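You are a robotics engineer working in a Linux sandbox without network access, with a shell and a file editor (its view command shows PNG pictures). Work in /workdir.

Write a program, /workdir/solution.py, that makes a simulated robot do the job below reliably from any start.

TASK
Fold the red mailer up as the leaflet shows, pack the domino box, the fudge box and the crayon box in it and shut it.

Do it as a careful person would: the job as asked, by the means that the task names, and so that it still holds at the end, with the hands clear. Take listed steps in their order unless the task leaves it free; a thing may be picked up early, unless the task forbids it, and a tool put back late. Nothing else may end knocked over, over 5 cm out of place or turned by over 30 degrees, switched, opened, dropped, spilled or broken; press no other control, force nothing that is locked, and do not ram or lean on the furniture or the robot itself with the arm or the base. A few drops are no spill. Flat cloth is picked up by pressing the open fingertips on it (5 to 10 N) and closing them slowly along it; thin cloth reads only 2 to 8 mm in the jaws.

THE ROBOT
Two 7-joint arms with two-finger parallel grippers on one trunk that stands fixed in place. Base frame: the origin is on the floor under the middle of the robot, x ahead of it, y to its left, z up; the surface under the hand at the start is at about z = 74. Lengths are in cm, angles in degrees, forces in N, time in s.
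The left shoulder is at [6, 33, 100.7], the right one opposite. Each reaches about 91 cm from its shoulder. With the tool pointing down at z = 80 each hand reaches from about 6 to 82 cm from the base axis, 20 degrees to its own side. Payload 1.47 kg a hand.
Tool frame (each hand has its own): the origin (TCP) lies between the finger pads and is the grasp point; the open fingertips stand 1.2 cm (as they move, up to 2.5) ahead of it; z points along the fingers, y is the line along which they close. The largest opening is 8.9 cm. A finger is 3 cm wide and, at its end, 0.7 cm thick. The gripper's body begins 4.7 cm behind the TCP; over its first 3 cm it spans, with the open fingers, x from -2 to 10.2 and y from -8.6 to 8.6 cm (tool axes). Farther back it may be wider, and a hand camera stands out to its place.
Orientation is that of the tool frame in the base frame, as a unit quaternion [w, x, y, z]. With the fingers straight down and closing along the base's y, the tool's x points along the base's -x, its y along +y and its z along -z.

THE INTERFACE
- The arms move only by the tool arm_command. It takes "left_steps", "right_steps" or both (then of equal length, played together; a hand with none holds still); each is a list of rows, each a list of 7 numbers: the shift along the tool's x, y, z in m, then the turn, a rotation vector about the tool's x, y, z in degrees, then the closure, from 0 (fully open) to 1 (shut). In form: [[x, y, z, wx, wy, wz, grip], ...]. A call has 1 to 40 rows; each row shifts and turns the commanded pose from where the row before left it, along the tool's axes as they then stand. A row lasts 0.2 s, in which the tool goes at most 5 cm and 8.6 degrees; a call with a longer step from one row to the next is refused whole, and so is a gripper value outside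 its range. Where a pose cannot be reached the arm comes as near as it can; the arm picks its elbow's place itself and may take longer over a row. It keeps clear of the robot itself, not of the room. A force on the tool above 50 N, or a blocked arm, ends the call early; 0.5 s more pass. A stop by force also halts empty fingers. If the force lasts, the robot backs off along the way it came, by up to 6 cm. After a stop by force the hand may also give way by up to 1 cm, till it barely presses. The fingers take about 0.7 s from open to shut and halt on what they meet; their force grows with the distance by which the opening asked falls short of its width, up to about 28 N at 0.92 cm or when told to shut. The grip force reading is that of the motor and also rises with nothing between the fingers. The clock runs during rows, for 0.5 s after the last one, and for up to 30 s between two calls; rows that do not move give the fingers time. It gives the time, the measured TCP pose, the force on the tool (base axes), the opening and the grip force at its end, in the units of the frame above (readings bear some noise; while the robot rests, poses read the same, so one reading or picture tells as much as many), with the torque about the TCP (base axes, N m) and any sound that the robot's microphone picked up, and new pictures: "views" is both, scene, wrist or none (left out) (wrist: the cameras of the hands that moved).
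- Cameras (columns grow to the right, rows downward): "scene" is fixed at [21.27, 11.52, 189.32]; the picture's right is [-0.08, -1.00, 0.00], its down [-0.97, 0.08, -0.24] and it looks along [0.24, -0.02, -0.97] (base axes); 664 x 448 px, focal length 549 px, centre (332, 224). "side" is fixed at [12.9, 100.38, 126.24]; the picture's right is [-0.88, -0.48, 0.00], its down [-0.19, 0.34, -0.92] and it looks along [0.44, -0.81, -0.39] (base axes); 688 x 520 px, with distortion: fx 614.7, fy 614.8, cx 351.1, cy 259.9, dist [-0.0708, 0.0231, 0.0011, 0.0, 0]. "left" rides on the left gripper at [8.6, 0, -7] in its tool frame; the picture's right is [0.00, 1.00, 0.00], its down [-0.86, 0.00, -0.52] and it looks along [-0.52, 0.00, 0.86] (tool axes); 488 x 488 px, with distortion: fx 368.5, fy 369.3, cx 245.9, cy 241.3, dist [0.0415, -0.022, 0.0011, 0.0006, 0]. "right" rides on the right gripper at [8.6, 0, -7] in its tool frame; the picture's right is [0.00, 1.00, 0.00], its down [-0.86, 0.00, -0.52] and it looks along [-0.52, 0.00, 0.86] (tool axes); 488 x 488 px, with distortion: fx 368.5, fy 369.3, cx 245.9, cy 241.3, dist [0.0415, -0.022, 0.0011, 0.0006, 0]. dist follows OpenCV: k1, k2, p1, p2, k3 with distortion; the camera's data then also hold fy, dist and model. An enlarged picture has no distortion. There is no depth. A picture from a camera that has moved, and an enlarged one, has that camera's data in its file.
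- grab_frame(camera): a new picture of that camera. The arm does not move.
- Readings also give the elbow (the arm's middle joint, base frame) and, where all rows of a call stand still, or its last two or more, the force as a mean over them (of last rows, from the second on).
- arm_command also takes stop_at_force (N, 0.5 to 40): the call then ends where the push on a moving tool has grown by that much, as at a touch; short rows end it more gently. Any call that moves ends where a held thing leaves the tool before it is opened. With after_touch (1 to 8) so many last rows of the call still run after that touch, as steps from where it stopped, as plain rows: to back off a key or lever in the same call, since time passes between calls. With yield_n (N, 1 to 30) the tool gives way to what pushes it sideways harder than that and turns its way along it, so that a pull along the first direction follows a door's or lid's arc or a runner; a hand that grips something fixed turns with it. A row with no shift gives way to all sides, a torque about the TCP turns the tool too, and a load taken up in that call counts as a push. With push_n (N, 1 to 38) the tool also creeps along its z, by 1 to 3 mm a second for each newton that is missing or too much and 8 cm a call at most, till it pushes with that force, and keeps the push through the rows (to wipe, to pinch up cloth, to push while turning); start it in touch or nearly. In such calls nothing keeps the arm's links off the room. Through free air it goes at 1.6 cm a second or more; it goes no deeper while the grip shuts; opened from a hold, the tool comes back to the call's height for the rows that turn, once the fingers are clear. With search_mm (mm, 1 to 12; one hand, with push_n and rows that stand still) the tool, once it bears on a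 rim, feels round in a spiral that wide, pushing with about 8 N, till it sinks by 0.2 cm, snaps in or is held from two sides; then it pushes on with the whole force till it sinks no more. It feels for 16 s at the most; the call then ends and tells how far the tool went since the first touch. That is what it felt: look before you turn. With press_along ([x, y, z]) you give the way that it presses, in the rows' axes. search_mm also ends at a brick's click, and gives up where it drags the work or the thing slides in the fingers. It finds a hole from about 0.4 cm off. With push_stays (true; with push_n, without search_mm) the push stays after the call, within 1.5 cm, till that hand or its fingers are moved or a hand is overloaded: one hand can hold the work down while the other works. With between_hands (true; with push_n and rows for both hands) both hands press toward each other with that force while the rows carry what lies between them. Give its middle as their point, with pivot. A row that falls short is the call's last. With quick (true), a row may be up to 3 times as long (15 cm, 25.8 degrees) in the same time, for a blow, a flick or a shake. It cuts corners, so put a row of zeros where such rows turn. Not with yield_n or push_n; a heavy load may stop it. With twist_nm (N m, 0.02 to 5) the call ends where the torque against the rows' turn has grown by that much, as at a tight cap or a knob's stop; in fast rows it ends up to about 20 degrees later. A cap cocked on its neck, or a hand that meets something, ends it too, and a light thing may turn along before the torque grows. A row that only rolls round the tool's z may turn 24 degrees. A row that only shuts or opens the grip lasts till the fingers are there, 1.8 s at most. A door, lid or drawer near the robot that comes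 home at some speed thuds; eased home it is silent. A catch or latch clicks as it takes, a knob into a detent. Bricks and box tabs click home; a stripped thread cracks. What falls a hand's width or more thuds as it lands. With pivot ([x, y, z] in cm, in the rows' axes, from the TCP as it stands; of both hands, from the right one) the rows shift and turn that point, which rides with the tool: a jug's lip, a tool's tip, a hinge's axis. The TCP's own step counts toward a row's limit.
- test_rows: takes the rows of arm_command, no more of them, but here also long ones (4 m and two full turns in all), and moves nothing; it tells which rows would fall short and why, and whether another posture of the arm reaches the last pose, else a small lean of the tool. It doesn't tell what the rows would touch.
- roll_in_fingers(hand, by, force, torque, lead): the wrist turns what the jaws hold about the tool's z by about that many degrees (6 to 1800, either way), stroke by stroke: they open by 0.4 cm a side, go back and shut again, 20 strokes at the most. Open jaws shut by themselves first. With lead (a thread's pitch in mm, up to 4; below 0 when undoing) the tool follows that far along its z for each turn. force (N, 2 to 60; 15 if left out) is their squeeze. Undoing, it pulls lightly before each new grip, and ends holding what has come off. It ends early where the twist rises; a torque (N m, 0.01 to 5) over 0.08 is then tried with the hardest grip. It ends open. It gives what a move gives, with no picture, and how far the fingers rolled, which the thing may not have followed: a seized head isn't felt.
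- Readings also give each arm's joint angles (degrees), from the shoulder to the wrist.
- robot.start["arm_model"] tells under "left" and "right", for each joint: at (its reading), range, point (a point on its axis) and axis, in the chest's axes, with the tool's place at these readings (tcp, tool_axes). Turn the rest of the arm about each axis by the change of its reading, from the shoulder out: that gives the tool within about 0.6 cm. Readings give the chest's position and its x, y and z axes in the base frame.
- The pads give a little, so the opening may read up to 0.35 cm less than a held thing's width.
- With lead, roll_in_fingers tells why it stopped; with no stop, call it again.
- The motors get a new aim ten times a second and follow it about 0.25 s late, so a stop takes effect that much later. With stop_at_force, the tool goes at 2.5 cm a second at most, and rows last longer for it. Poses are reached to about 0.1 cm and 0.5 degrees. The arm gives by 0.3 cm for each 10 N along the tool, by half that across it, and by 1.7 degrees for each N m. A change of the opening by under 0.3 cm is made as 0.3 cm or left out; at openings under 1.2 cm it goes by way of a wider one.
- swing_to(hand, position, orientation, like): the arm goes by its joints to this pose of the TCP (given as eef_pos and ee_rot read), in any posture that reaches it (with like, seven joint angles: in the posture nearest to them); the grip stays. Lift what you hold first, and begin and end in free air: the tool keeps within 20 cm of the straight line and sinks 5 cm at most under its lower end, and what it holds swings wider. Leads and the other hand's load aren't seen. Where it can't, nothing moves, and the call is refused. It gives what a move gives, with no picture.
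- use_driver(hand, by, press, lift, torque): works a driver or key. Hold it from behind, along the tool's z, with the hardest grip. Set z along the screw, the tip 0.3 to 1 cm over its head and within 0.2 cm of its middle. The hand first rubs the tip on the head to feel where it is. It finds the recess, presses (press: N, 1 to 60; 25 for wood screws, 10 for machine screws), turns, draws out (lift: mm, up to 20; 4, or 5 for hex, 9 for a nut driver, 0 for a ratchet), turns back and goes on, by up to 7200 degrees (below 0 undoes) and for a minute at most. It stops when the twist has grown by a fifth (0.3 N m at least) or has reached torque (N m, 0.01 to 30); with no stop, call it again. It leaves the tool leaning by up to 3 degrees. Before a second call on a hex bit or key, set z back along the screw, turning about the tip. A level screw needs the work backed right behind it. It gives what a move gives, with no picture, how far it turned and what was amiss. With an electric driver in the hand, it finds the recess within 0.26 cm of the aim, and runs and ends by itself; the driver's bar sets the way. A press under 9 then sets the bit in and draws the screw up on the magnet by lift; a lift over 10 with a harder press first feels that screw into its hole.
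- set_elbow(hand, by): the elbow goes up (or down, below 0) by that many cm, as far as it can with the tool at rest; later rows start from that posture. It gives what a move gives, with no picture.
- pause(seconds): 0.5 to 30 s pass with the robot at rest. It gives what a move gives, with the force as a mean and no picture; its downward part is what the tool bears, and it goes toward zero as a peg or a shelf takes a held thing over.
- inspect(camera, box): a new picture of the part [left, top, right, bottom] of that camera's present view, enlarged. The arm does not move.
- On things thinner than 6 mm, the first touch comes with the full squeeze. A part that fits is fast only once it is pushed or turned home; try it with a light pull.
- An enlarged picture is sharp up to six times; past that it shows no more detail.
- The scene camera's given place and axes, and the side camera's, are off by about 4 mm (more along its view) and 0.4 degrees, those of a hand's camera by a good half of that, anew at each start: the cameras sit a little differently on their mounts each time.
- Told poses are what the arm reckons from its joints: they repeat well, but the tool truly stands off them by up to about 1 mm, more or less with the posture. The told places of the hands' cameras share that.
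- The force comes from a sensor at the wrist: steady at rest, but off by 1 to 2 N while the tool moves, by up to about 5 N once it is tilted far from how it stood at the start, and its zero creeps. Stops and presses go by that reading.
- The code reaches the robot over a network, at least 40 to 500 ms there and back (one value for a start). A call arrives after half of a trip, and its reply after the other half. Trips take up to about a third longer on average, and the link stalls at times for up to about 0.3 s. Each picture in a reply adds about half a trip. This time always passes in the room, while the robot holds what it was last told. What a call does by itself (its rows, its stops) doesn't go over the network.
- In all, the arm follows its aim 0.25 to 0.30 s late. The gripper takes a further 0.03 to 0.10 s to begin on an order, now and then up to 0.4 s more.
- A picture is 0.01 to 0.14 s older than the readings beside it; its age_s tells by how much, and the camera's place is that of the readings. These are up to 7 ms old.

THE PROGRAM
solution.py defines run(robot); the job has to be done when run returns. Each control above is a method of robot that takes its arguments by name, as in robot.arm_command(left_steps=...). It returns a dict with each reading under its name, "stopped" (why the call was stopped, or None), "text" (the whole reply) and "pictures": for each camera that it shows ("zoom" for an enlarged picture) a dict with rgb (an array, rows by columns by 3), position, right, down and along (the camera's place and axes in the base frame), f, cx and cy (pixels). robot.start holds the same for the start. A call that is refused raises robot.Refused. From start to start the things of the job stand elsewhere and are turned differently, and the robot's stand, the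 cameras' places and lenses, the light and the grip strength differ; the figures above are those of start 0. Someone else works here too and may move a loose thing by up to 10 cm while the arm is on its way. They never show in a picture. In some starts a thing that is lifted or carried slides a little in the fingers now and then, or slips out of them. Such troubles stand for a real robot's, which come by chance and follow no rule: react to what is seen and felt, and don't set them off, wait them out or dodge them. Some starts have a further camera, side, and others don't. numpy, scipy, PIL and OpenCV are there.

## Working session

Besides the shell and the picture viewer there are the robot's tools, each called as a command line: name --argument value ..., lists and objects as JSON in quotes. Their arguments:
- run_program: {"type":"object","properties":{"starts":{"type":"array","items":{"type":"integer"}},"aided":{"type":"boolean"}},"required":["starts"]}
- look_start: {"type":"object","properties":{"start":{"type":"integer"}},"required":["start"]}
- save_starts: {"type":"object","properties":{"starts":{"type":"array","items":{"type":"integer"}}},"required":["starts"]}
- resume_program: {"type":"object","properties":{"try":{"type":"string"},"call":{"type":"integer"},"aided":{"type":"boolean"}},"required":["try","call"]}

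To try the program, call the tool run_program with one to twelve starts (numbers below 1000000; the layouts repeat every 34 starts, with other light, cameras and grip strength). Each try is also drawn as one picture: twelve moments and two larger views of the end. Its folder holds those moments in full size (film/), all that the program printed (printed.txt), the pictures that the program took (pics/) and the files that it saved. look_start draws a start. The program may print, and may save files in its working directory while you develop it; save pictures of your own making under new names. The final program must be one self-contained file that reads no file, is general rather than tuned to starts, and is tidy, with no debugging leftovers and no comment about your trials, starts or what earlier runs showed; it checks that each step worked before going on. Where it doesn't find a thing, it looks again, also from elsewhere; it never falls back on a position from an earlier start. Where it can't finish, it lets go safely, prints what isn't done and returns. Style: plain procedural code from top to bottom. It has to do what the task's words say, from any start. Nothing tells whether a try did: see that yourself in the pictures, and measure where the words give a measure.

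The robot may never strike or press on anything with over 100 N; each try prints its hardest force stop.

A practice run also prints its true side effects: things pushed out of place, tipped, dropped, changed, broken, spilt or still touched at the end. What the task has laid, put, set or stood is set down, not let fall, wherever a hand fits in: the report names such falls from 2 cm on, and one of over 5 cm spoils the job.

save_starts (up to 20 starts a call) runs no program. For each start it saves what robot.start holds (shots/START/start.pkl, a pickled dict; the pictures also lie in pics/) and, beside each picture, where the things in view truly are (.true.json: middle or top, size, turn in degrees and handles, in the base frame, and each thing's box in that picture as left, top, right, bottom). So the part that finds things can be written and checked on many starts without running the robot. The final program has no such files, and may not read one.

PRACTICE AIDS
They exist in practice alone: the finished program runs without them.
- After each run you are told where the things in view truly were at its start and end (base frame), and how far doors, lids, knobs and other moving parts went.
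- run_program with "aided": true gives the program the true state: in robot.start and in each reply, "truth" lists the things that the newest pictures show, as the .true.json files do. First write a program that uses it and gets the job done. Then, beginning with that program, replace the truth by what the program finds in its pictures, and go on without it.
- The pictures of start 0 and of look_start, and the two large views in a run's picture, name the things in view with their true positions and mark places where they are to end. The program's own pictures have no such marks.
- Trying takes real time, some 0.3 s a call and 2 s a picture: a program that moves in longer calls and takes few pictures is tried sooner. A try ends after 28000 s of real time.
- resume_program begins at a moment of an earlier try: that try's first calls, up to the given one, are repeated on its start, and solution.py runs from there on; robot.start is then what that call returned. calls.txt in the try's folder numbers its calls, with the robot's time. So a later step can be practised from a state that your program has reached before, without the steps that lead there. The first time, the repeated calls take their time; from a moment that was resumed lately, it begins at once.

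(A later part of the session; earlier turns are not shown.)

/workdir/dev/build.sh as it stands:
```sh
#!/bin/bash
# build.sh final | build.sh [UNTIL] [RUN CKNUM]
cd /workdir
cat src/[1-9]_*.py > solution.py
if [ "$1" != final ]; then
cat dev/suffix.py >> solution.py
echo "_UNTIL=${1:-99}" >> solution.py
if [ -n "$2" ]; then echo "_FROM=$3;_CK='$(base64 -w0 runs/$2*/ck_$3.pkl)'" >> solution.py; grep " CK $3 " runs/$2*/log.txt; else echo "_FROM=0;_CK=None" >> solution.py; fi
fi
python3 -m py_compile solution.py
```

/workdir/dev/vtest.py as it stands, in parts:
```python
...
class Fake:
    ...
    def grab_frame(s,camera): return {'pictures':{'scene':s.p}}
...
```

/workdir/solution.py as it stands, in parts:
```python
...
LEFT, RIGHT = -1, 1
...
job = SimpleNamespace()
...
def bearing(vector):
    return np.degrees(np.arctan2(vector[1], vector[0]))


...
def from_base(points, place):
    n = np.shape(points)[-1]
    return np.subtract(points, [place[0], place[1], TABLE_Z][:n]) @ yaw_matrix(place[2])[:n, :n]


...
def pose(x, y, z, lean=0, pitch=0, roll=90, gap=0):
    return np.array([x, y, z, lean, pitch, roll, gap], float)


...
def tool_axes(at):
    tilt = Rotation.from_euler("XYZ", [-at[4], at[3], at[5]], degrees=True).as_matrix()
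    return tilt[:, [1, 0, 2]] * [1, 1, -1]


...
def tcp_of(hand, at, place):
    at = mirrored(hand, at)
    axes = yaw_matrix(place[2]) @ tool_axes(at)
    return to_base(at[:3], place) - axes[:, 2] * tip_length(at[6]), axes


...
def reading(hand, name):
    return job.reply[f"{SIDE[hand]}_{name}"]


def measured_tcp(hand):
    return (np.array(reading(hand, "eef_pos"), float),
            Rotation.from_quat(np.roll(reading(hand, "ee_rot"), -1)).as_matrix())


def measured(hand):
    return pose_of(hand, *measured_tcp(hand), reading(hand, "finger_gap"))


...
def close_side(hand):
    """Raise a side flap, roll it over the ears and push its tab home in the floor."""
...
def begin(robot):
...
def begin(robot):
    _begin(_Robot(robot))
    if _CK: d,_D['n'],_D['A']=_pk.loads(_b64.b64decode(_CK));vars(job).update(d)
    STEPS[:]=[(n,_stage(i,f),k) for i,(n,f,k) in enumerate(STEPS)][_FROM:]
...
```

View /workdir/tmp/a.png

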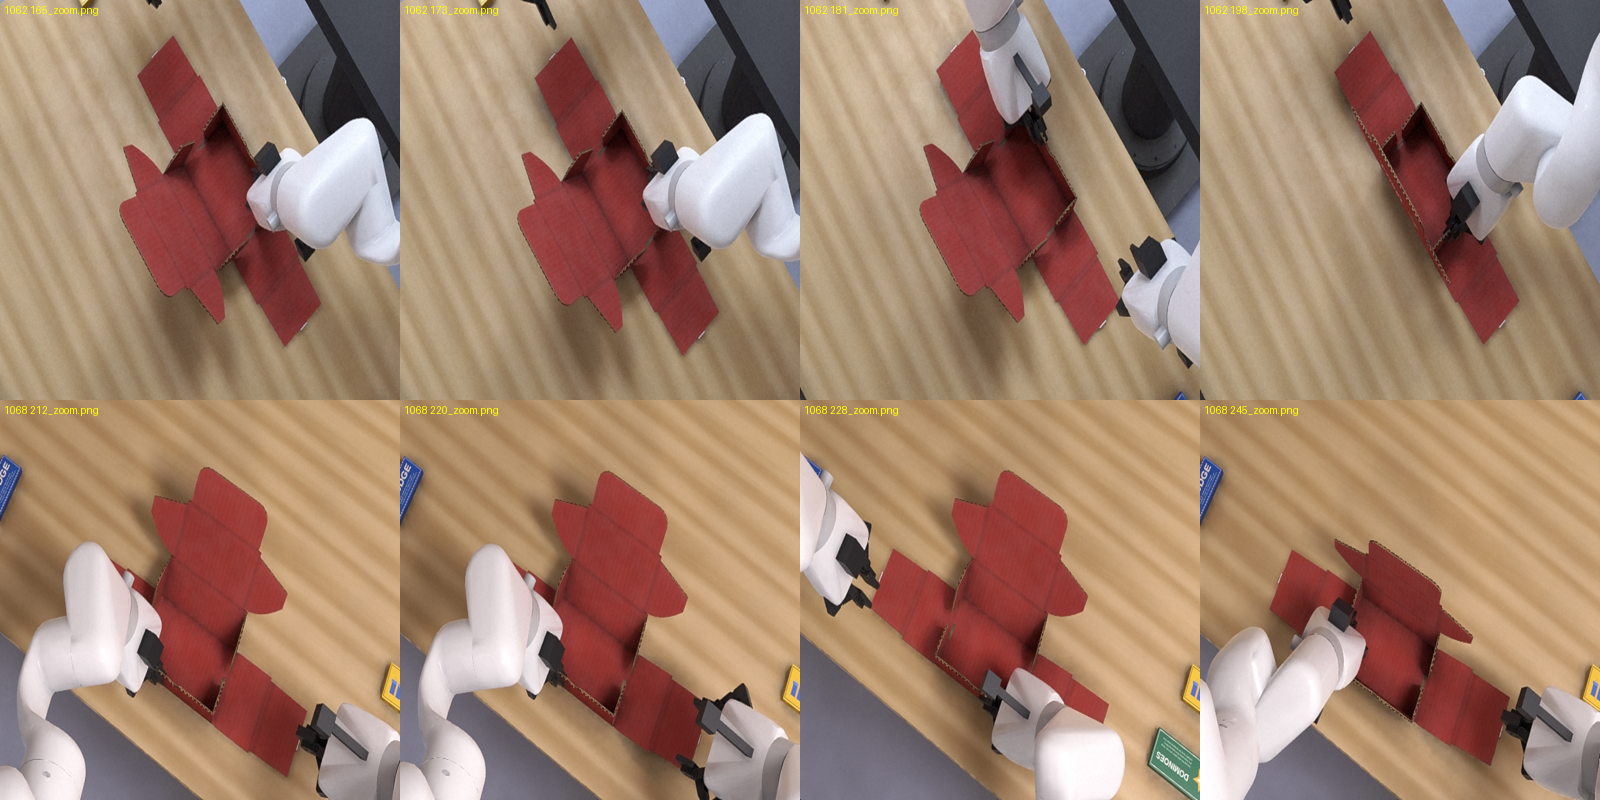

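run_program --starts '[1062,1068]' --aided true

```text
start 1062: the program ran to its end; ended at 428 s after 176 calls; force stops 0; side effects: mailer front is still touched; mailer left front ear is still touched; mailer left back ear is still touched; picture: runs/082_start1062/film.png
truly, at the start (base frame, cm): red mailer middle [50.3, 11.3, 74.1], turned -127.0 degrees; domino box middle [40.3, -27.3, 74.8], turned -20.0 degrees; red mailer inside top [50.6, 11.0, 74.3], turned -127.0 degrees; fudge box middle [46.4, 42.7, 74.8], turned 2.0 degrees; crayon box middle [63.4, -20.0, 74.8], turned 34.0 degrees; red mailer front wall middle [43.3, 16.6, 74.1], turned to -0.0 degrees (shut 90.0, open 0.0); red mailer right inner wall middle [38.2, -4.5, 74.1], turned to 0.0 degrees (shut 90.0, open 0.0); red mailer left front ear middle [49.6, 24.7, 74.1], turned to -0.0 degrees (shut 90.0, open 0.0); red mailer right wall top middle [40.6, -1.4, 74.1], turned to 0.0 degrees (shut 90.0, open 0.0); red mailer right back ear middle [50.9, -2.1, 74.1], turned to 0.0 degrees (shut 90.0, open 0.0); red mailer right lid wing middle [58.1, -7.1, 74.1], turned to 0.0 degrees (shut 90.0, open 0.0); red mailer right outer wall middle [43.0, 1.7, 74.1], turned to -0.0 degrees (shut 90.0, open 0.0); red mailer right front ear middle [37.2, 8.4, 74.1], turned to -0.0 degrees (shut 90.0, open 0.0); red mailer left outer wall middle [57.5, 20.8, 74.1], turned to -0.0 degrees (shut 90.0, open 0.0); red mailer left wall top middle [60.0, 24.0, 74.1], turned to 0.0 degrees (shut 90.0, open 0.0); red mailer left inner wall middle [62.3, 27.1, 74.1], turned to 0.0 degrees (shut 90.0, open 0.0)
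truly, at the end (base frame, cm): red mailer middle [47.3, -0.3, 74.2], turned -89.0 degrees; domino box middle [38.0, -39.8, 74.8], turned 90.0 degrees; red mailer inside top [47.7, -0.2, 74.3], turned -89.0 degrees; fudge box middle [46.4, 42.7, 74.8], turned 2.0 degrees; crayon box middle [50.0, -40.0, 74.8], turned 0.0 degrees; red mailer left front ear middle [44.4, 7.7, 77.6], turned to 89.9 degrees (shut 90.0, open 0.0); red mailer left back ear middle [50.1, 7.8, 77.7], turned to 90.0 degrees (shut 90.0, open 0.0); red mailer right wall top middle [47.4, -8.3, 81.4], turned to 94.2 degrees (shut 90.0, open 0.0); red mailer left outer wall middle [47.1, 11.7, 74.2], turned to 0.3 degrees (shut 90.0, open 0.0); red mailer right lid wing middle [52.7, -10.0, 86.3], turned to 0.3 degrees (shut 90.0, open 0.0); red mailer right inner wall middle [47.4, -7.9, 77.8], turned to 85.3 degrees (shut 90.0, open 0.0); red mailer right outer wall middle [47.4, -8.6, 77.8], turned to 89.6 degrees (shut 90.0, open 0.0); red mailer right front ear middle [44.6, -8.3, 77.6], turned to 89.5 degrees (shut 90.0, open 0.0); red mailer front wall middle [42.2, -0.3, 77.8], turned to 91.0 degrees (shut 90.0, open 0.0); red mailer left wall top middle [47.0, 15.7, 74.2], turned to 0.1 degrees (shut 90.0, open 0.0); red mailer right back ear middle [50.4, -8.2, 77.7], turned to 89.5 degrees (shut 90.0, open 0.0)
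truly, parts that move: red mailer front wall turns from 90 (shut) to 0 (open) degrees: -0 at the start, -0 to 91 on the way, 91 at the end; red mailer right inner wall turns from 90 (shut) to 0 (open) degrees: 0 at the start, 0 to 110.1 on the way, 85.3 at the end; red mailer left front ear turns from 90 (shut) to 0 (open) degrees: -0 at the start, -0.5 to 172 on the way, 89.9 at the end; red mailer right wall top turns from 90 (shut) to 0 (open) degrees: 0 at the start, 0 to 99.1 on the way, 94.2 at the end; red mailer right back ear turns from 90 (shut) to 0 (open) degrees: 0 at the start, -1.1 to 165.9 on the way, 89.5 at the end; red mailer right lid wing turns from 90 (shut) to 0 (open) degrees: 0 at the start, 0 to 0.3 on the way, 0.3 at the end; red mailer right outer wall turns from 90 (shut) to 0 (open) degrees: -0 at the start, -0.1 to 90.3 on the way, 89.6 at the end; red mailer right front ear turns from 90 (shut) to 0 (open) degrees: -0 at the start, -0.5 to 172 on the way, 89.5 at the end

start 1068: the program ran to its end; ended at 428 s after 196 calls; force stops 0; side effects: mailer left front ear is still touched; mailer left back ear is still touched; picture: runs/082_start1068/film.png
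truly, at the start (base frame, cm): red mailer middle [56.9, 15.1, 74.1], turned -86.0 degrees; domino box middle [53.3, -19.6, 74.8], turned -50.0 degrees; red mailer inside top [57.3, 15.1, 74.3], turned -86.0 degrees; fudge box middle [69.5, 33.0, 74.8], turned 17.0 degrees; crayon box middle [77.7, -13.9, 74.8], turned 155.0 degrees; red mailer right inner wall middle [58.3, -4.8, 74.1], turned to 0.0 degrees (shut 90.0, open 0.0); red mailer right wall top middle [58.0, -0.9, 74.1], turned to 0.0 degrees (shut 90.0, open 0.0); red mailer right front ear middle [49.0, 4.2, 74.1], turned to -0.0 degrees (shut 90.0, open 0.0); red mailer right outer wall middle [57.7, 3.1, 74.1], turned to -0.0 degrees (shut 90.0, open 0.0); red mailer left front ear middle [47.6, 24.7, 74.1], turned to -0.0 degrees (shut 90.0, open 0.0); red mailer front wall middle [48.2, 14.5, 74.1], turned to 0.0 degrees (shut 90.0, open 0.0); red mailer right back ear middle [66.2, 5.4, 74.1], turned to 0.0 degrees (shut 90.0, open 0.0); red mailer left outer wall middle [56.1, 27.0, 74.1], turned to -0.0 degrees (shut 90.0, open 0.0); red mailer left wall top middle [55.8, 31.0, 74.1], turned to 0.0 degrees (shut 90.0, open 0.0); red mailer left inner wall middle [55.5, 34.9, 74.1], turned to 0.0 degrees (shut 90.0, open 0.0); red mailer right lid wing middle [74.9, 6.4, 74.1], turned to 0.0 degrees (shut 90.0, open 0.0)
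truly, at the end (base frame, cm): red mailer middle [48.5, -0.1, 74.2], turned -88.0 degrees; domino box middle [52.9, -38.6, 74.8], turned 90.0 degrees; red mailer inside top [48.9, -0.1, 74.3], turned -88.0 degrees; fudge box middle [49.7, 43.5, 74.8], turned 0.0 degrees; crayon box middle [62.9, -40.2, 74.8], turned -90.0 degrees; red mailer left front ear middle [45.1, 7.8, 77.8], turned to 89.4 degrees (shut 90.0, open 0.0); red mailer left back ear middle [51.3, 8.0, 77.8], turned to 89.5 degrees (shut 90.0, open 0.0); red mailer right wall top middle [48.7, -8.2, 81.5], turned to 91.6 degrees (shut 90.0, open 0.0); red mailer left outer wall middle [48.1, 11.9, 74.2], turned to 0.4 degrees (shut 90.0, open 0.0); red mailer right lid wing middle [54.6, -9.8, 86.4], turned to 0.2 degrees (shut 90.0, open 0.0); red mailer right inner wall middle [48.7, -7.8, 77.9], turned to 87.8 degrees (shut 90.0, open 0.0); red mailer right outer wall middle [48.8, -8.5, 77.8], turned to 89.6 degrees (shut 90.0, open 0.0); red mailer right front ear middle [45.7, -8.3, 77.8], turned to 89.4 degrees (shut 90.0, open 0.0); red mailer left wall top middle [48.0, 15.8, 74.2], turned to 0.1 degrees (shut 90.0, open 0.0); red mailer right back ear middle [51.8, -8.0, 77.8], turned to 89.4 degrees (shut 90.0, open 0.0); red mailer front wall middle [43.1, -0.3, 77.8], turned to 86.6 degrees (shut 90.0, open 0.0)
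truly, parts that move: red mailer right inner wall turns from 90 (shut) to 0 (open) degrees: 0 at the start, 0 to 110.5 on the way, 87.8 at the end; red mailer right wall top turns from 90 (shut) to 0 (open) degrees: 0 at the start, 0 to 98.4 on the way, 91.6 at the end; red mailer right front ear turns from 90 (shut) to 0 (open) degrees: -0 at the start, -0.5 to 172 on the way, 89.4 at the end; red mailer right outer wall turns from 90 (shut) to 0 (open) degrees: -0 at the start, -0 to 90.3 on the way, 89.6 at the end; red mailer left front ear turns from 90 (shut) to 0 (open) degrees: -0 at the start, -0.6 to 170.2 on the way, 89.4 at the end; red mailer front wall turns from 90 (shut) to 0 (open) degrees: 0 at the start, 0 to 90 on the way, 86.6 at the end; red mailer right back ear turns from 90 (shut) to 0 (open) degrees: 0 at the start, -0.9 to 166.7 on the way, 89.4 at the end; red mailer left outer wall turns from 90 (shut) to 0 (open) degrees: -0 at the start, -0 to 2.5 on the way, 0.4 at the end
```

```bash
cd /workdir && for s in 1062 1068; do echo == $s; sed -n '/===== close_right/,$p' runs/082_start$s/log.txt | sed -E 's/attempt:[0-9]+>//; s/close_right_:[0-9]+>//; s/ J\[[^]]*\]//; s/ +/ /g' | cut -c1-200 | head -52; done
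```

```text
== 1062
131 ===== close_right_side
132 start_side_c:1108>hold_down:373 |r[13.4 -2.2 4.5] g0.0 F[-1 -1 0] 
133 start_side_c:1108>hold_down:374 |r[13.5 -2.2 1.6] g0.0 F[ 1 -4 11] 
134 start_side_c:1109 |l[ 0.2 -5.2 8.2] g0.3 F[2 0 0] M[ 0.8 -0. ] -0 t25 rO25
135 start_side_c:1110 |r[28. -2.3 8. ] g0.0 F[-1 -1 -1] M[0.9 0.1] -0 t25 
136 start_side_c:1111 |l[ 2.7 -5.1 3.8] g0.3 F[-1 0 3] rO16
137 grip_left_ea:1072 |r[20. -3.1 17.9] g6.0 F[ 0 -1 0] 
138 fit [ 47.1 -0.3 -89.3 58. ] len115 sh0.98 err[0.0, -0.07] 0.4
139 grip_left_ea:1074>right_hand_t:1034 |r[ 2.2 -6.6 4.9] g6.0 F[ 0 -1 0] 
140 grip_left_ea:1074>right_hand_t:1035 |r[ 2.2 -5.4 4.9] g1.4 F[ 0 -1 0] 
141 right_hand_t:1036>pinch:366 |r[ 2.3 -5.2 4.9] g0.3 F[-1 2 0] 
142 right_hand_t:1036>pinch:367 |r[ 2.3 -5.2 4.9] g0.3 F[2 0 6] 
143 grip_left_ea:1075>let_go:378 |l[ 2.8 -5.3 3.7] g1.8 F[0 0 0] F88
144 grip_left_ea:1075>let_go:379 |l[ 6.6 -5.1 11.8] g1.8 F[1 0 0] 
145 grip_left_ea:1076 |l[20. -6. 16.9] g1.8 F[0 0 0] 
146 fit [ 47.1 -0.3 -89.2 58.3] len111 sh0.98 err[-0.0, 0.04] 0.4
148 grip_left_ea:1078 |l[ 8. -3.1 9. ] g3.0 F[0 0 0] 
149 grip_left_ea:1080 |l[8.1 0.6 3.2] g3.0 F[ 0 -1 0] 
150 grip_left_ea:1081 |l[8. 0.6 2.8] g3.0 F[ 0 -1 1] stopped in row 5 (left hand): the force on the tool changed by as much as was asked; the commanded pose now lies on the row's line, as far along as
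151 grip_left_ea:1083 |l[8. 0.6 2.8] g3.0 F[ 1 -2 6] 
152 grip_left_ea:1084>let_go:378 |r[ 2.2 -5.2 4.9] g3.0 F[ 0 -1 0] 
153 grip_left_ea:1084>let_go:379 |r[ 8.6 -5.6 11.2] g3.0 F[ 0 -1 0] 
154 grip_left_ea:1085 |r[ 3.5 22.7 10.7] g0.0 F[ 0 -1 0] 
155 grip_left_ea:1085 SW |r[ 3.5 22.7 10.4] g0.0 F[ 0 -1 0] 
156 grip_left_ea:1086 |r[ 3.5 7.6 20.1] g0.0 F[ 0 -1 0] B87
157 grip_left_ea:1087>pinch:366 |l[8. 0.6 2.7] g0.3 F[ 1 -1 6] lbe90
158 grip_left_ea:1087>pinch:367 |l[8. 0.6 2.7] g0.3 F[ 1 -1 7] 
159 grip_left_ea:1088 |r[18. 10.7 19.5] g0.0 F[ 0 -1 0] 
160 grip_left_ea:1089 |r[22. 0. 16.] g0.0 F[ 0 -1 -1] 
161 fit [ 47.2 -0.3 -89. 88.2] len82 sh1.00 err[-0.04, 0.03] 0.0
162 close_side:1132 |r[27. 0.4 2.2] g0.0 F[ 0 -1 -1] 
163 close_side:1133 |r[11.9 0.3 12.7] g4.5 F[ 0 0 -1] rO86 rT5 rI5
164 close_side:1134 |r[6.8 0.3 8. ] g5.4 F[0 1 1] F90 rbe90 rO90 rT81 rI11
165 close_side:1137 |r[7. 0.8 2.7] g3.8 F[-1 -1 1] B89 rT99 rI55
166 close_side:1141 |r[6.9 0.8 1.7] g3.8 F[-1 0 0] rI59
167 close_side:1142 |r[6.9 0.9 1.3] g3.8 F[ 3 -4 18] rI60
168 close_side:1143 |r[7.4 0.8 2.7] g2.7 F[-3 -1 1] rfe89 rI65
169 close_side:1145 |r[7.8 1. 2.9] g1.0 F[3 0 4] M[-0.2 0.1] 0 t0 rT70 rI110
170 close_side:1148 |r[8. 0.9 2.8] g1.3 F[ 0 -1 0] rT80 rI99 heard: click
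171 close_side:1154 |r[8. 0.8 2.8] g3.0 F[ 0 -1 -1] 
172 close_side:1157>let_go:378 |r[8. 0.8 2.8] g3.0 F[ 0 -1 -1] 
173 close_side:1157>let_go:379 |r[ 8. -1.4 11.5] g3.0 F[ 0 -1 -1] 
174 close_side:1158 |r[7.6 0.1 8.5] g0.0 F[ 0 0 -1] 
175 close_side:1159 |r[7.5 0.1 7.9] g0.0 F[ 2 -6 12] M[-0.1 0.2] 0 t0 rT94 rI85
176 close_side:1160 |r[ 7.6 0. 10. ] g0.0 F[0 0 0] 
176 CK 5 t 427.4
== 1068
147 ===== close_right_side
148 start_side_c:1108>hold_down:373 |r[13.5 -2.2 4.5] g0.0 F[-1 0 0] 
149 start_side_c:1108>hold_down:374 |r[13.5 -2.3 1.6] g0.0 F[ 1 -3 11] M[ 0.1 -0.2] -0 t0 
150 start_side_c:1109 |l[ 0.5 -5.4 8.4] g0.3 F[2 2 2] M[ 0.8 -0.2] 0 t25 rO25
151 start_side_c:1110 |r[28.1 -2.3 7.9] g0.0 F[-1 1 0] M[ 0.9 -0.3] 0 t24 
152 start_side_c:1111 |l[ 3. -5.3 4. ] g0.3 F[ 0 -1 7] 
153 grip_left_ea:1072 |r[20.1 -3.1 17.9] g6.0 F[0 1 0] rO17
154 fit [ 48.5 -0.4 -89.4 56.6] len107 sh1.00 err[-0.06, 0.17] -0.0
155 grip_left_ea:1074>right_hand_t:1034 |r[ 2.2 -6.6 4.9] g6.0 F[0 0 0] M[ 0.1 -0.2] 0 t0 
156 grip_left_ea:1074>right_hand_t:1035 |r[ 2.3 -5.3 4.9] g1.5 F[-1 0 0] M[ 0.1 -0.2] 0 t0 
157 right_hand_t:1036>pinch:366 |r[ 2.3 -5.3 4.9] g0.3 F[-1 1 0] M[ 0.1 -0.2] 0 t0 
158 right_hand_t:1036>pinch:367 |r[ 2.3 -5.4 4.9] g0.3 F[ 1 -1 8] M[ 0.1 -0.2] 0 t0 
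159 grip_left_ea:1075>let_go:378 |l[ 3. -5.4 3.9] g1.8 F[0 0 0] M[ 0.1 -0.2] 0 t0 F88
160 grip_left_ea:1075>let_go:379 |l[ 6.7 -5.4 11.8] g1.8 F[0 0 0] 
161 grip_left_ea:1076 |l[20.2 -6. 17. ] g1.8 F[1 0 0] 
162 fit [ 48.6 -0.4 -89.2 56.7] len116 sh0.99 err[-0.13, 0.19] 0.2
164 grip_left_ea:1078 |l[ 8. -3. 9.2] g3.0 F[0 0 0] M[ 0. -0.2] 0 t0 
165 grip_left_ea:1080 |l[8.1 0.8 3.3] g3.0 F[1 0 1] M[ 0. -0.2] 0 t0 
166 grip_left_ea:1081 |l[8.1 0.7 2.8] g3.0 F[1 0 1] M[ 0. -0.2] 0 t0 stopped in row 6 (left hand): the force on the tool changed by as much as was asked; the commanded pose now lies on the row's line,
167 grip_left_ea:1083 |l[8.1 0.7 2.7] g3.0 F[-1 0 5] M[ 0. -0.2] 0 t0 
168 grip_left_ea:1084>let_go:378 |r[ 2.3 -5.5 5. ] g3.0 F[0 0 0] M[ 0. -0.2] 0 t0 
169 grip_left_ea:1084>let_go:379 |r[ 8.7 -5.7 11.3] g3.0 F[-1 0 0] M[ 0. -0.2] 0 t0 
170 grip_left_ea:1084>let_go:379 SW |r[ 8.7 -5.7 11.1] g3.0 F[0 0 0] M[ 0. -0.2] 0 t0 
171 grip_left_ea:1085 |r[ 3.6 22.7 10.4] g0.0 F[-1 0 0] M[ 0. -0.2] 0 t0 
172 grip_left_ea:1086 |r[ 3.4 7.5 20. ] g0.0 F[0 1 0] M[ 0.1 -0.2] 0 t0 B86
173 grip_left_ea:1087>pinch:366 |l[8. 0.7 2.7] g0.4 F[0 0 5] M[0. 0.] 1 t0 F86 L3 lbe88
174 grip_left_ea:1087>pinch:367 |l[8. 0.7 2.7] g0.4 F[ 0 -1 7] M[0. 0.] 1 t0 
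175 grip_left_ea:1088 |r[18. 10.7 19.5] g0.0 F[-1 0 0] M[-0.1 0. ] 1 t0 L1
176 grip_left_ea:1089 |r[22. -0. 16.] g0.0 F[0 0 0] M[-0.1 -0.1] 1 t0 
177 fit [ 48.7 -0.2 -88. 87. ] len112 sh0.98 err[-0.02, 0.12] 0.0
178 close_side:1132 |r[27. 0.3 2.2] g0.0 F[0 0 0] M[ 0. -0.2] -0 t0 lbe89
179 close_side:1133 |r[11.9 0.3 12.7] g4.5 F[0 0 0] M[-0.1 -0.2] 0 t0 lfe89 rO85 rT6 rI6
180 close_side:1134 |r[6.8 0.3 8. ] g5.5 F[0 1 2] M[-0.1 -0.2] 0 t0 rbe90 rO90 rT81 rI12
181 close_side:1137 |r[6.9 0.8 2.6] g3.7 F[-1 1 0] M[-0.1 -0.2] -0 t0 rT98 rI57
182 close_side:1141 |r[7. 0.8 1.7] g3.7 F[-1 0 1] M[-0.1 -0.2] -0 t0 rI61
183 close_side:1142 |r[6.8 0.8 1.3] g3.7 F[ 2 -4 18] M[-0.1 -0.2] 0 t0 
184 close_side:1143 |r[7.4 0.7 2.7] g2.6 F[-4 0 -1] M[ 0.1 -0.3] -1 t0 rI65
185 close_side:1145 |r[7.9 0.9 2.9] g1.0 F[ 4 -1 6] M[-0.1 -0.2] 0 t0 rT70 rI110
186 close_side:1148 |r[7.9 0.8 2.7] g1.3 F[0 0 0] M[-0.1 -0.2] -0 t0 rT80 rI99
187 close_side:1150 |r[7.9 0.8 3.7] g1.3 F[0 0 0] M[-0.1 -0.2] -0 t0 
188 close_side:1151 |r[7.9 0.8 3.7] g1.0 F[0 1 1] M[-0.1 -0.2] -0 t0 heard: click
189 close_side:1152 |r[7.9 0.9 3.7] g1.0 F[ 1 -1 1] M[-0.1 -0.2] 0 t0 rT82 stopped in row 10 (right hand): the force on the tool changed by as much as was asked; the commanded pose now lies on the row
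190 close_side:1153 |r[8. 0.7 3.7] g1.0 F[-2 1 0] M[ 0. -0.3] -0 t0 
191 close_side:1154 |r[8.1 0.7 3.7] g3.0 F[0 0 0] M[-0.1 -0.2] -0 t0 rI98
192 close_side:1157>let_go:378 |r[8.1 0.7 3.7] g3.0 F[0 0 0] M[-0.1 -0.2] 0 t0 
193 close_side:1157>let_go:379 |r[ 8. -1.5 12.4] g3.0 F[0 0 0] M[-0.1 -0.2] -0 t0 
194 close_side:1158 |r[ 7.7 -0.1 8.5] g0.0 F[0 0 0] M[-0.1 -0.2] 0 t0 
195 close_side:1159 |r[7.5 0. 7.9] g0.0 F[ 1 -3 11] M[-0.1 -0.2] 0 t0 rT91 rI88
196 close_side:1160 |r[ 7.7 0. 10.1] g0.0 F[0 0 0] M[-0.1 -0.2] 0 t0 
196 CK 5 t 427.9
```

```bash
cd /workdir && for s in 1062 1068; do n=$(grep -n inspect runs/081_start$s/calls.txt | tail -1 | cut -d: -f1); sed -n "$((n-1)),$((n+6))p" runs/081_start$s/calls.txt | tr '\n' ';'; echo; done
dev/build.sh final; cat > dev/hook_side.py <<'E'

np.set_printoptions(precision=1,suppress=True,linewidth=200)
_AB={'front wall':'F','back wall':'B','lid':'L','right front ear':'rfe','left front ear':'lfe','right back ear':'rbe','left back ear':'lbe','right outer wall':'rO','right wall top':'rT','right inner wall':'rI','right lid wing':'rW'}
def _st(tag):
    r=job.robot.grab_frame(camera='scene');T={t['name']:t for t in r['truth']}
    m=T.get('red mailer')
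    print(tag,'R',measured(RIGHT)[:3],np.round(reading(RIGHT,'wrist_force')),'L',measured(LEFT)[[0,1,2,6]],np.round(reading(LEFT,'wrist_force')),m and (from_base(np.array(m['centre'][:2]),job.place),round(m['yaw']-job.place[2]),m['tilt']),*['%s%.0f'%(a,T['red mailer '+n]['now']) for n,a in _AB.items() if 'red mailer '+n in T])
def run(robot):
    global move,travel
    begin(robot)
    p,A=measured_tcp(RIGHT);at=pose(27,.3,2.2,pitch=-14,roll=150)
    yaw=bearing((A@tool_axes(at).T)[:,0]);q=tcp_of(RIGHT,at,(0,0,yaw))[0]
    job.place=np.array([*(p-q)[:2],yaw]);job.gap[RIGHT]=job.gap[LEFT]=0
    print(job.place);_st('start')
    _mv=move;n=[0]
    def move(hand,*poses,**k):
        n[0]+=1
        if n[0]>2: raise SystemExit
        for i in range(0,len(poses),4):
            _mv(hand,*poses[i:i+4],**k);_st(n[0])
    travel=lambda *a:None
    close_side(RIGHT)
E
cat dev/hook_side.py >> solution.py
```

```text
160 403.0 s arm_command;161 403.3 s inspect;162 408.2 s arm_command;163 412.2 s arm_command;164 414.9 s arm_command;165 417.0 s arm_command;166 418.6 s arm_command;167 420.3 s arm_command;
206 442.8 s arm_command;207 442.9 s inspect;208 447.4 s arm_command;209 451.2 s arm_command;210 453.6 s arm_command;211 457.1 s arm_command;212 458.1 s arm_command;213 460.5 s arm_command;
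```

resume_program --try "081_start1062" --call 162 --aided true

```text
start 1062: the program ran to its end; ended at 424 s after 15 calls; force stops 0; side effects: mailer front is still touched; mailer left front ear is still touched; mailer left back ear is still touched; mailer right roll is still touched; mailer right inner is still touched; picture: runs/083_start1062/film.png
truly, at the start (base frame, cm): red mailer middle [50.3, 11.3, 74.1], turned -127.0 degrees; domino box middle [40.3, -27.3, 74.8], turned -20.0 degrees; red mailer inside top [50.6, 11.0, 74.3], turned -127.0 degrees; fudge box middle [46.4, 42.7, 74.8], turned 2.0 degrees; crayon box middle [63.4, -20.0, 74.8], turned 34.0 degrees; red mailer front wall middle [43.3, 16.6, 74.1], turned to -0.0 degrees (shut 90.0, open 0.0); red mailer right inner wall middle [38.2, -4.5, 74.1], turned to 0.0 degrees (shut 90.0, open 0.0); red mailer left front ear middle [49.6, 24.7, 74.1], turned to -0.0 degrees (shut 90.0, open 0.0); red mailer right wall top middle [40.6, -1.4, 74.1], turned to 0.0 degrees (shut 90.0, open 0.0); red mailer right back ear middle [50.9, -2.1, 74.1], turned to 0.0 degrees (shut 90.0, open 0.0); red mailer right lid wing middle [58.1, -7.1, 74.1], turned to 0.0 degrees (shut 90.0, open 0.0); red mailer right outer wall middle [43.0, 1.7, 74.1], turned to -0.0 degrees (shut 90.0, open 0.0); red mailer right front ear middle [37.2, 8.4, 74.1], turned to -0.0 degrees (shut 90.0, open 0.0); red mailer left outer wall middle [57.5, 20.8, 74.1], turned to -0.0 degrees (shut 90.0, open 0.0); red mailer left wall top middle [60.0, 24.0, 74.1], turned to 0.0 degrees (shut 90.0, open 0.0); red mailer left inner wall middle [62.3, 27.1, 74.1], turned to 0.0 degrees (shut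 90.0, open 0.0)
truly, at the end (base frame, cm): red mailer middle [47.9, 0.7, 74.2], turned -89.0 degrees; domino box middle [38.0, -39.7, 74.8], turned 90.0 degrees; red mailer inside top [48.3, 0.8, 74.3], turned -89.0 degrees; fudge box middle [46.4, 42.7, 74.8], turned 2.0 degrees; crayon box middle [50.1, -40.0, 74.8], turned 0.0 degrees; red mailer left front ear middle [45.0, 8.7, 77.6], turned to 90.1 degrees (shut 90.0, open 0.0); red mailer right inner wall middle [48.1, -5.2, 81.6], turned to 28.9 degrees (shut 90.0, open 0.0); red mailer left back ear middle [50.7, 8.8, 77.7], turned to 90.2 degrees (shut 90.0, open 0.0); red mailer right wall top middle [48.2, -9.1, 81.4], turned to 74.8 degrees (shut 90.0, open 0.0); red mailer left outer wall middle [47.7, 12.7, 74.2], turned to 0.3 degrees (shut 90.0, open 0.0); red mailer right lid wing middle [53.4, -9.0, 86.3], turned to 0.3 degrees (shut 90.0, open 0.0); red mailer right outer wall middle [48.1, -8.5, 77.7], turned to 75.7 degrees (shut 90.0, open 0.0); red mailer right front ear middle [45.4, -7.3, 77.6], turned to 90.7 degrees (shut 90.0, open 0.0); red mailer right back ear middle [51.0, -7.3, 77.7], turned to 88.1 degrees (shut 90.0, open 0.0); red mailer lid middle [53.2, 0.9, 86.4], turned to 0.9 degrees (shut 90.0, open 0.0); red mailer front wall middle [42.9, 0.6, 77.8], turned to 92.2 degrees (shut 90.0, open 0.0)
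truly, parts that move: red mailer front wall turns from 90 (shut) to 0 (open) degrees: -0 at the start, -0 to 92.2 on the way, 92.2 at the end; red mailer right inner wall turns from 90 (shut) to 0 (open) degrees: 0 at the start, 0 to 28.9 on the way, 28.9 at the end; red mailer left front ear turns from 90 (shut) to 0 (open) degrees: -0 at the start, -0.6 to 172 on the way, 90.1 at the end; red mailer right wall top turns from 90 (shut) to 0 (open) degrees: 0 at the start, 0 to 81 on the way, 74.8 at the end; red mailer right back ear turns from 90 (shut) to 0 (open) degrees: 0 at the start, -1.2 to 164.4 on the way, 88.1 at the end; red mailer right lid wing turns from 90 (shut) to 0 (open) degrees: 0 at the start, 0 to 0.4 on the way, 0.3 at the end; red mailer right outer wall turns from 90 (shut) to 0 (open) degrees: -0 at the start, -0 to 75.9 on the way, 75.7 at the end; red mailer right front ear turns from 90 (shut) to 0 (open) degrees: -0 at the start, -0.6 to 172 on the way, 90.7 at the end
[ 48.1   0.9 -88.7]
start R [27.   0.3  2.2] [-0.  0. -0.] L [7.8 0.4 2.7 0.3] [-1.  1.  8.] (array([ 0.2, -0.2]), 0, 0) F88 B87 L1 lfe90 lbe90 rT1 rI-0
1 R [23.5  0.3  5.2] [ 1. -5.  1.] L [8.1 0.5 2.7 0.3] [1. 5. 6.] (array([-0.1, -0.1]), 0, 0) F89 B87 L1 lfe91 lbe91 rT12 rI12
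1 R [20.6  0.2  9.2] [-1. -2.  1.] L [7.9 0.4 2.7 0.3] [1. 2. 3.] (array([-0. , -0.2]), 0, 0) F90 B87 L1 lfe91 lbe91 rT26 rI19 rW0
1 R [16.8  0.3 11.7] [-0. -1. -0.] L [7.8 0.4 2.6 0.3] [-3.  2. 13.] (array([ 0.1, -0.2]), 0, 0) F90 B88 L1 lfe91 lbe91 rT42 rI19 rW0
1 R [12.   0.2 12.7] [0. 0. 0.] L [7.9 0.3 2.5 0.3] [2. 2. 7.] (array([ 0.1, -0.2]), 0, 0) F92 B89 lfe90 lbe90 rO56 rT48 rI18 rW0
2 R [ 8.4  0.2 11.6] [-1. -0.  0.] L [7.8 0.3 2.5 0.3] [-0.  0.  1.] (array([ 0.1, -0.2]), 0, 0) F92 B89 lfe90 lbe90 rO71 rT57 rI18 rW0
2 R [6.9 0.1 8.8] [-1. -0.  0.] L [7.8 0.4 2.5 0.3] [-2.  1.  4.] (array([ 0.1, -0.2]), 0, 0) F92 L1 rfe91 lfe90 rbe88 lbe90 rO76 rT81 rI17 rW0
2 R [6.8 0.2 8.2] [-2. -0.  6.] L [7.8 0.4 2.5 0.3] [-0.  1.  1.] (array([ 0.1, -0.2]), 0, 0) F92 L1 rfe91 lfe90 rbe88 lbe90 rO76 rT75 rI29 rW0
```

resume_program --try "081_start1068" --call 208 --aided true

```text
start 1068: the program ran to its end; ended at 458 s after 15 calls; force stops 0; side effects: mailer left front ear is still touched; mailer left back ear is still touched; mailer right inner is still touched; picture: runs/084_start1068/film.png
truly, at the start (base frame, cm): red mailer middle [56.9, 15.1, 74.1], turned -86.0 degrees; domino box middle [53.3, -19.6, 74.8], turned -50.0 degrees; red mailer inside top [57.3, 15.1, 74.3], turned -86.0 degrees; fudge box middle [69.5, 33.0, 74.8], turned 17.0 degrees; crayon box middle [77.7, -13.9, 74.8], turned 155.0 degrees; red mailer right inner wall middle [58.3, -4.8, 74.1], turned to 0.0 degrees (shut 90.0, open 0.0); red mailer right wall top middle [58.0, -0.9, 74.1], turned to 0.0 degrees (shut 90.0, open 0.0); red mailer right front ear middle [49.0, 4.2, 74.1], turned to -0.0 degrees (shut 90.0, open 0.0); red mailer right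 outer wall middle [57.7, 3.1, 74.1], turned to -0.0 degrees (shut 90.0, open 0.0); red mailer left front ear middle [47.6, 24.7, 74.1], turned to -0.0 degrees (shut 90.0, open 0.0); red mailer front wall middle [48.2, 14.5, 74.1], turned to 0.0 degrees (shut 90.0, open 0.0); red mailer right back ear middle [66.2, 5.4, 74.1], turned to 0.0 degrees (shut 90.0, open 0.0); red mailer left outer wall middle [56.1, 27.0, 74.1], turned to -0.0 degrees (shut 90.0, open 0.0); red mailer left wall top middle [55.8, 31.0, 74.1], turned to 0.0 degrees (shut 90.0, open 0.0); red mailer left inner wall middle [55.5, 34.9, 74.1], turned to 0.0 degrees (shut 90.0, open 0.0); red mailer right lid wing middle [74.9, 6.4, 74.1], turned to 0.0 degrees (shut 90.0, open 0.0)
truly, at the end (base frame, cm): red mailer middle [48.3, -0.2, 74.1], turned -88.0 degrees; domino box middle [53.0, -38.5, 74.8], turned 90.0 degrees; red mailer inside top [48.7, -0.2, 74.3], turned -88.0 degrees; fudge box middle [49.7, 43.5, 74.8], turned 0.0 degrees; crayon box middle [63.4, -40.0, 74.8], turned -90.0 degrees; red mailer right wall top middle [48.6, -8.1, 81.6], turned to 62.9 degrees (shut 90.0, open 0.0); red mailer left front ear middle [44.5, 7.8, 78.0], turned to 88.8 degrees (shut 90.0, open 0.0); red mailer left back ear middle [51.2, 7.9, 77.8], turned to 89.2 degrees (shut 90.0, open 0.0); red mailer right inner wall middle [48.5, -4.3, 81.4], turned to 32.0 degrees (shut 90.0, open 0.0); red mailer left outer wall middle [48.0, 11.8, 74.2], turned to 0.4 degrees (shut 90.0, open 0.0); red mailer right outer wall middle [48.6, -8.5, 77.8], turned to 90.3 degrees (shut 90.0, open 0.0); red mailer right lid wing middle [54.4, -9.9, 86.3], turned to 0.2 degrees (shut 90.0, open 0.0); red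 mailer right back ear middle [51.7, -8.1, 77.8], turned to 89.9 degrees (shut 90.0, open 0.0); red mailer right front ear middle [45.0, -8.2, 78.0], turned to 90.4 degrees (shut 90.0, open 0.0); red mailer left wall top middle [47.9, 15.8, 74.2], turned to 0.2 degrees (shut 90.0, open 0.0); red mailer lid middle [54.2, 0.0, 86.4], turned to 1.3 degrees (shut 90.0, open 0.0)
truly, parts that move: red mailer right inner wall turns from 90 (shut) to 0 (open) degrees: 0 at the start, 0 to 32 on the way, 32 at the end; red mailer right wall top turns from 90 (shut) to 0 (open) degrees: 0 at the start, 0 to 62.9 on the way, 62.9 at the end; red mailer right front ear turns from 90 (shut) to 0 (open) degrees: -0 at the start, -0.6 to 172 on the way, 90.4 at the end; red mailer right outer wall turns from 90 (shut) to 0 (open) degrees: -0 at the start, -0 to 90.3 on the way, 90.3 at the end; red mailer left front ear turns from 90 (shut) to 0 (open) degrees: -0 at the start, -0.6 to 172 on the way, 88.8 at the end; red mailer front wall turns from 90 (shut) to 0 (open) degrees: 0 at the start, 0 to 90.1 on the way, 78.2 at the end; red mailer right back ear turns from 90 (shut) to 0 (open) degrees: 0 at the start, -1 to 167.6 on the way, 89.9 at the end; red mailer left outer wall turns from 90 (shut) to 0 (open) degrees: -0 at the start, -0.1 to 2.5 on the way, 0.4 at the end
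[ 48.6  -0.2 -88.1]
start R [27.   0.3  2.2] [ 0. -0.  0.] L [7.8 0.5 2.8 0.3] [-2.  0.  9.] (array([ 0.1, -0.2]), 0, 0) F78 B86 L1 lfe88 lbe88 rT0 rI-0
1 R [23.4  0.4  5.2] [-0. -2.  1.] L [7.9 0.5 2.8 0.3] [-0.  1.  6.] (array([ 0. , -0.2]), 0, 0) F78 B86 L1 lfe88 lbe89 rT3 rI3
1 R [20.7  0.2  9.1] [ 0. -1. -0.] L [7.9 0.5 2.8 0.3] [-1.  2.  8.] (array([-0.1, -0.2]), 0, 0) F78 B86 lfe89 lbe89 rT9 rI8 rW0
1 R [16.9  0.3 11.7] [ 0. -1. -0.] L [7.9 0.5 2.8 0.3] [2. 1. 8.] (array([-0.1, -0.2]), 0, 0) F78 B86 lfe89 lbe89 rO63 rT8 rI7 rW0
1 R [11.9  0.2 12.6] [ 0. -1.  0.] L [7.9 0.5 2.8 0.3] [-0.  2.  9.] (array([ 0. , -0.2]), 0, 0) F78 B86 lfe89 lbe89 rO86 rT6 rI5 rW0
2 R [ 8.5  0.3 11.5] [-0. -1.  1.] L [7.9 0.5 2.8 0.3] [-0.  1.  8.] (array([ 0. , -0.2]), 0, 0) F78 B86 lfe89 lbe89 rO90 rT25 rI14 rW0
2 R [7.  0.2 8.8] [ 1. -1.  2.] L [7.9 0.5 2.8 0.3] [0. 1. 8.] (array([ 0. , -0.3]), 0, 0) L1 rfe90 lfe89 rbe90 lbe89 rO90 rT63 rI19 rW0
2 R [6.9 0.2 8. ] [ 0. -0.  2.] L [7.9 0.5 2.8 0.3] [-1.  1. 10.] (array([ 0. , -0.3]), 0, 0) L1 rfe90 lfe89 rbe90 lbe89 rO90 rT63 rI32 rW0
```

```bash
cd /workdir; dev/build.sh final; sed -e "s/r=job.robot.grab_frame(camera='scene');T={t\['name'\]:t for t in r\['truth'\]}/T={t['name']:t for c in('right','left','scene') for t in job.robot.grab_frame(camera=c)['truth']}/; s/range(0,len(poses),4)/range(0,10)/; s/i:i+4/i:i+1/; s/n\[0\]>2/n[0]>1/" dev/hook_side.py >> solution.py; ls runs/081_start1062/pics | head -8
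```

```text
000_left.json
000_left.png
000_right.json
000_right.png
000_scene.json
000_scene.png
000_side.json
000_side.png
```

resume_program --try "081_start1062" --call 162 --aided true

```text
start 1062: the program ran to its end; ended at 434 s after 43 calls; force stops 0; side effects: mailer front is still touched; mailer left front ear is still touched; mailer left back ear is still touched; mailer right inner is still touched; picture: runs/085_start1062/film.png
truly, at the start (base frame, cm): red mailer middle [50.3, 11.3, 74.1], turned -127.0 degrees; domino box middle [40.3, -27.3, 74.8], turned -20.0 degrees; red mailer inside top [50.6, 11.0, 74.3], turned -127.0 degrees; fudge box middle [46.4, 42.7, 74.8], turned 2.0 degrees; crayon box middle [63.4, -20.0, 74.8], turned 34.0 degrees; red mailer front wall middle [43.3, 16.6, 74.1], turned to -0.0 degrees (shut 90.0, open 0.0); red mailer right inner wall middle [38.2, -4.5, 74.1], turned to 0.0 degrees (shut 90.0, open 0.0); red mailer left front ear middle [49.6, 24.7, 74.1], turned to -0.0 degrees (shut 90.0, open 0.0); red mailer right wall top middle [40.6, -1.4, 74.1], turned to 0.0 degrees (shut 90.0, open 0.0); red mailer right back ear middle [50.9, -2.1, 74.1], turned to 0.0 degrees (shut 90.0, open 0.0); red mailer right lid wing middle [58.1, -7.1, 74.1], turned to 0.0 degrees (shut 90.0, open 0.0); red mailer right outer wall middle [43.0, 1.7, 74.1], turned to -0.0 degrees (shut 90.0, open 0.0); red mailer right front ear middle [37.2, 8.4, 74.1], turned to -0.0 degrees (shut 90.0, open 0.0); red mailer left outer wall middle [57.5, 20.8, 74.1], turned to -0.0 degrees (shut 90.0, open 0.0); red mailer left wall top middle [60.0, 24.0, 74.1], turned to 0.0 degrees (shut 90.0, open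 0.0); red mailer left inner wall middle [62.3, 27.1, 74.1], turned to 0.0 degrees (shut 90.0, open 0.0)
truly, at the end (base frame, cm): red mailer middle [47.9, 0.8, 74.2], turned -89.0 degrees; domino box middle [38.0, -39.7, 74.8], turned 90.0 degrees; red mailer inside top [48.3, 0.8, 74.3], turned -89.0 degrees; fudge box middle [46.4, 42.7, 74.8], turned 2.0 degrees; crayon box middle [50.1, -40.0, 74.8], turned 0.0 degrees; red mailer left front ear middle [45.1, 8.8, 77.5], turned to 90.5 degrees (shut 90.0, open 0.0); red mailer left back ear middle [50.7, 8.8, 77.7], turned to 90.6 degrees (shut 90.0, open 0.0); red mailer left outer wall middle [47.7, 12.8, 74.2], turned to 0.2 degrees (shut 90.0, open 0.0); red mailer right inner wall middle [48.1, -14.9, 81.6], turned to 19.8 degrees (shut 90.0, open 0.0); red mailer front wall middle [42.9, 0.8, 77.8], turned to 92.7 degrees (shut 90.0, open 0.0); red mailer left wall top middle [47.7, 16.8, 74.2], turned to 0.1 degrees (shut 90.0, open 0.0); red mailer back wall middle [53.1, 0.9, 77.8], turned to 89.5 degrees (shut 90.0, open 0.0); red mailer right wall top middle [48.1, -14.2, 77.8], turned to 34.1 degrees (shut 90.0, open 0.0); red mailer left lid wing middle [52.9, 10.8, 86.3], turned to 0.2 degrees (shut 90.0, open 0.0); red mailer right lid wing middle [53.2, -9.0, 86.3], turned to 0.3 degrees (shut 90.0, open 0.0); red mailer lid middle [53.1, 0.9, 86.4], turned to 0.8 degrees (shut 90.0, open 0.0)
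truly, parts that move: red mailer front wall turns from 90 (shut) to 0 (open) degrees: -0 at the start, -0 to 92.7 on the way, 92.7 at the end; red mailer right inner wall turns from 90 (shut) to 0 (open) degrees: 0 at the start, 0 to 20.8 on the way, 19.8 at the end; red mailer left front ear turns from 90 (shut) to 0 (open) degrees: -0 at the start, -0 to 91.5 on the way, 90.5 at the end; red mailer right wall top turns from 90 (shut) to 0 (open) degrees: 0 at the start, 0 to 34.1 on the way, 34.1 at the end; red mailer right back ear turns from 90 (shut) to 0 (open) degrees: 0 at the start, 0 to 0 on the way, 0 at the end; red mailer right lid wing turns from 90 (shut) to 0 (open) degrees: 0 at the start, 0 to 0.3 on the way, 0.3 at the end; red mailer right outer wall turns from 90 (shut) to 0 (open) degrees: -0 at the start, -0 to -0 on the way, -0 at the end; red mailer right front ear turns from 90 (shut) to 0 (open) degrees: -0 at the start, -0 to -0 on the way, -0 at the end
[ 48.1   0.9 -88.7]
start R [27.   0.3  2.2] [-0.  0. -0.] L [7.8 0.4 2.7 0.3] [-1.  1.  8.] (array([ 0.2, -0.2]), 0, 0) F88 B87 L1 lfe90 lbe90 rT1 rI-0
1 R [24.9  0.3  2.2] [-0. -3. -0.] L [7.9 0.4 2.7 0.3] [-6.  4. 14.] (array([ 0.1, -0.2]), 0, 0) F89 B87 L1 lfe90 lbe90 rT1 rI0
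1 R [24.5  0.3  2.9] [-0. -5.  0.] L [8.  0.4 2.7 0.3] [-4.  6. 16.] (array([-0.1, -0.2]), 0, 0) F90 B88 L1 lfe91 lbe91 rT1 rI0
1 R [24.   0.3  4. ] [-0. -6.  1.] L [8.1 0.4 2.5 0.3] [-11.   8.  23.] (array([-0.2, -0.2]), 0, 0) F91 B88 L1 lfe91 lbe92 rT8 rI8
1 R [23.4  0.2  5.2] [ 0. -5.  1.] L [8.  0.4 2.5 0.3] [ 0.  5. 12.] (array([-0.2, -0.2]), 0, 0) F92 B89 L1 lfe91 lbe92 rT12 rI12
1 R [22.7  0.3  6.3] [-1. -4.  1.] L [8.  0.4 2.4 0.3] [-4.  6. 12.] (array([-0.1, -0.3]), 0, 0) F93 B89 L1 lfe91 lbe91 rT13 rI12
1 R [22.1  0.3  7.4] [-1. -3.  1.] L [7.9 0.4 2.4 0.3] [-2.  4.  3.] (array([-0. , -0.3]), 0, 0) F93 B89 L1 lfe91 lbe91 rT14 rI14
1 R [21.4  0.2  8.3] [-1. -3.  1.] L [7.9 0.4 2.4 0.3] [-1.  4.  2.] (array([-0. , -0.2]), 0, 0) F93 B90 L1 lfe91 lbe91 rT18 rI17
1 R [20.6  0.2  9.2] [-1. -2.  0.] L [7.9 0.4 2.4 0.3] [-1.  2.  2.] (array([-0. , -0.2]), 0, 0) F93 B90 L1 lfe91 lbe91 rT28 rI19 rW0
1 R [19.8  0.2  9.9] [-1. -1.  0.] L [7.9 0.4 2.4 0.3] [-2.  2.  3.] (array([ 0.1, -0.2]), 0, 0) F93 B90 L1 lfe91 lbe91 rT32 rI20 rW0
1 R [18.9  0.2 10.7] [-1. -1.  0.] L [7.9 0.4 2.4 0.3] [-1.  2.  4.] (array([ 0.1, -0.2]), 0, 0) F93 B90 L1 lfe91 lbe91 rT34 rI20 rW0
```

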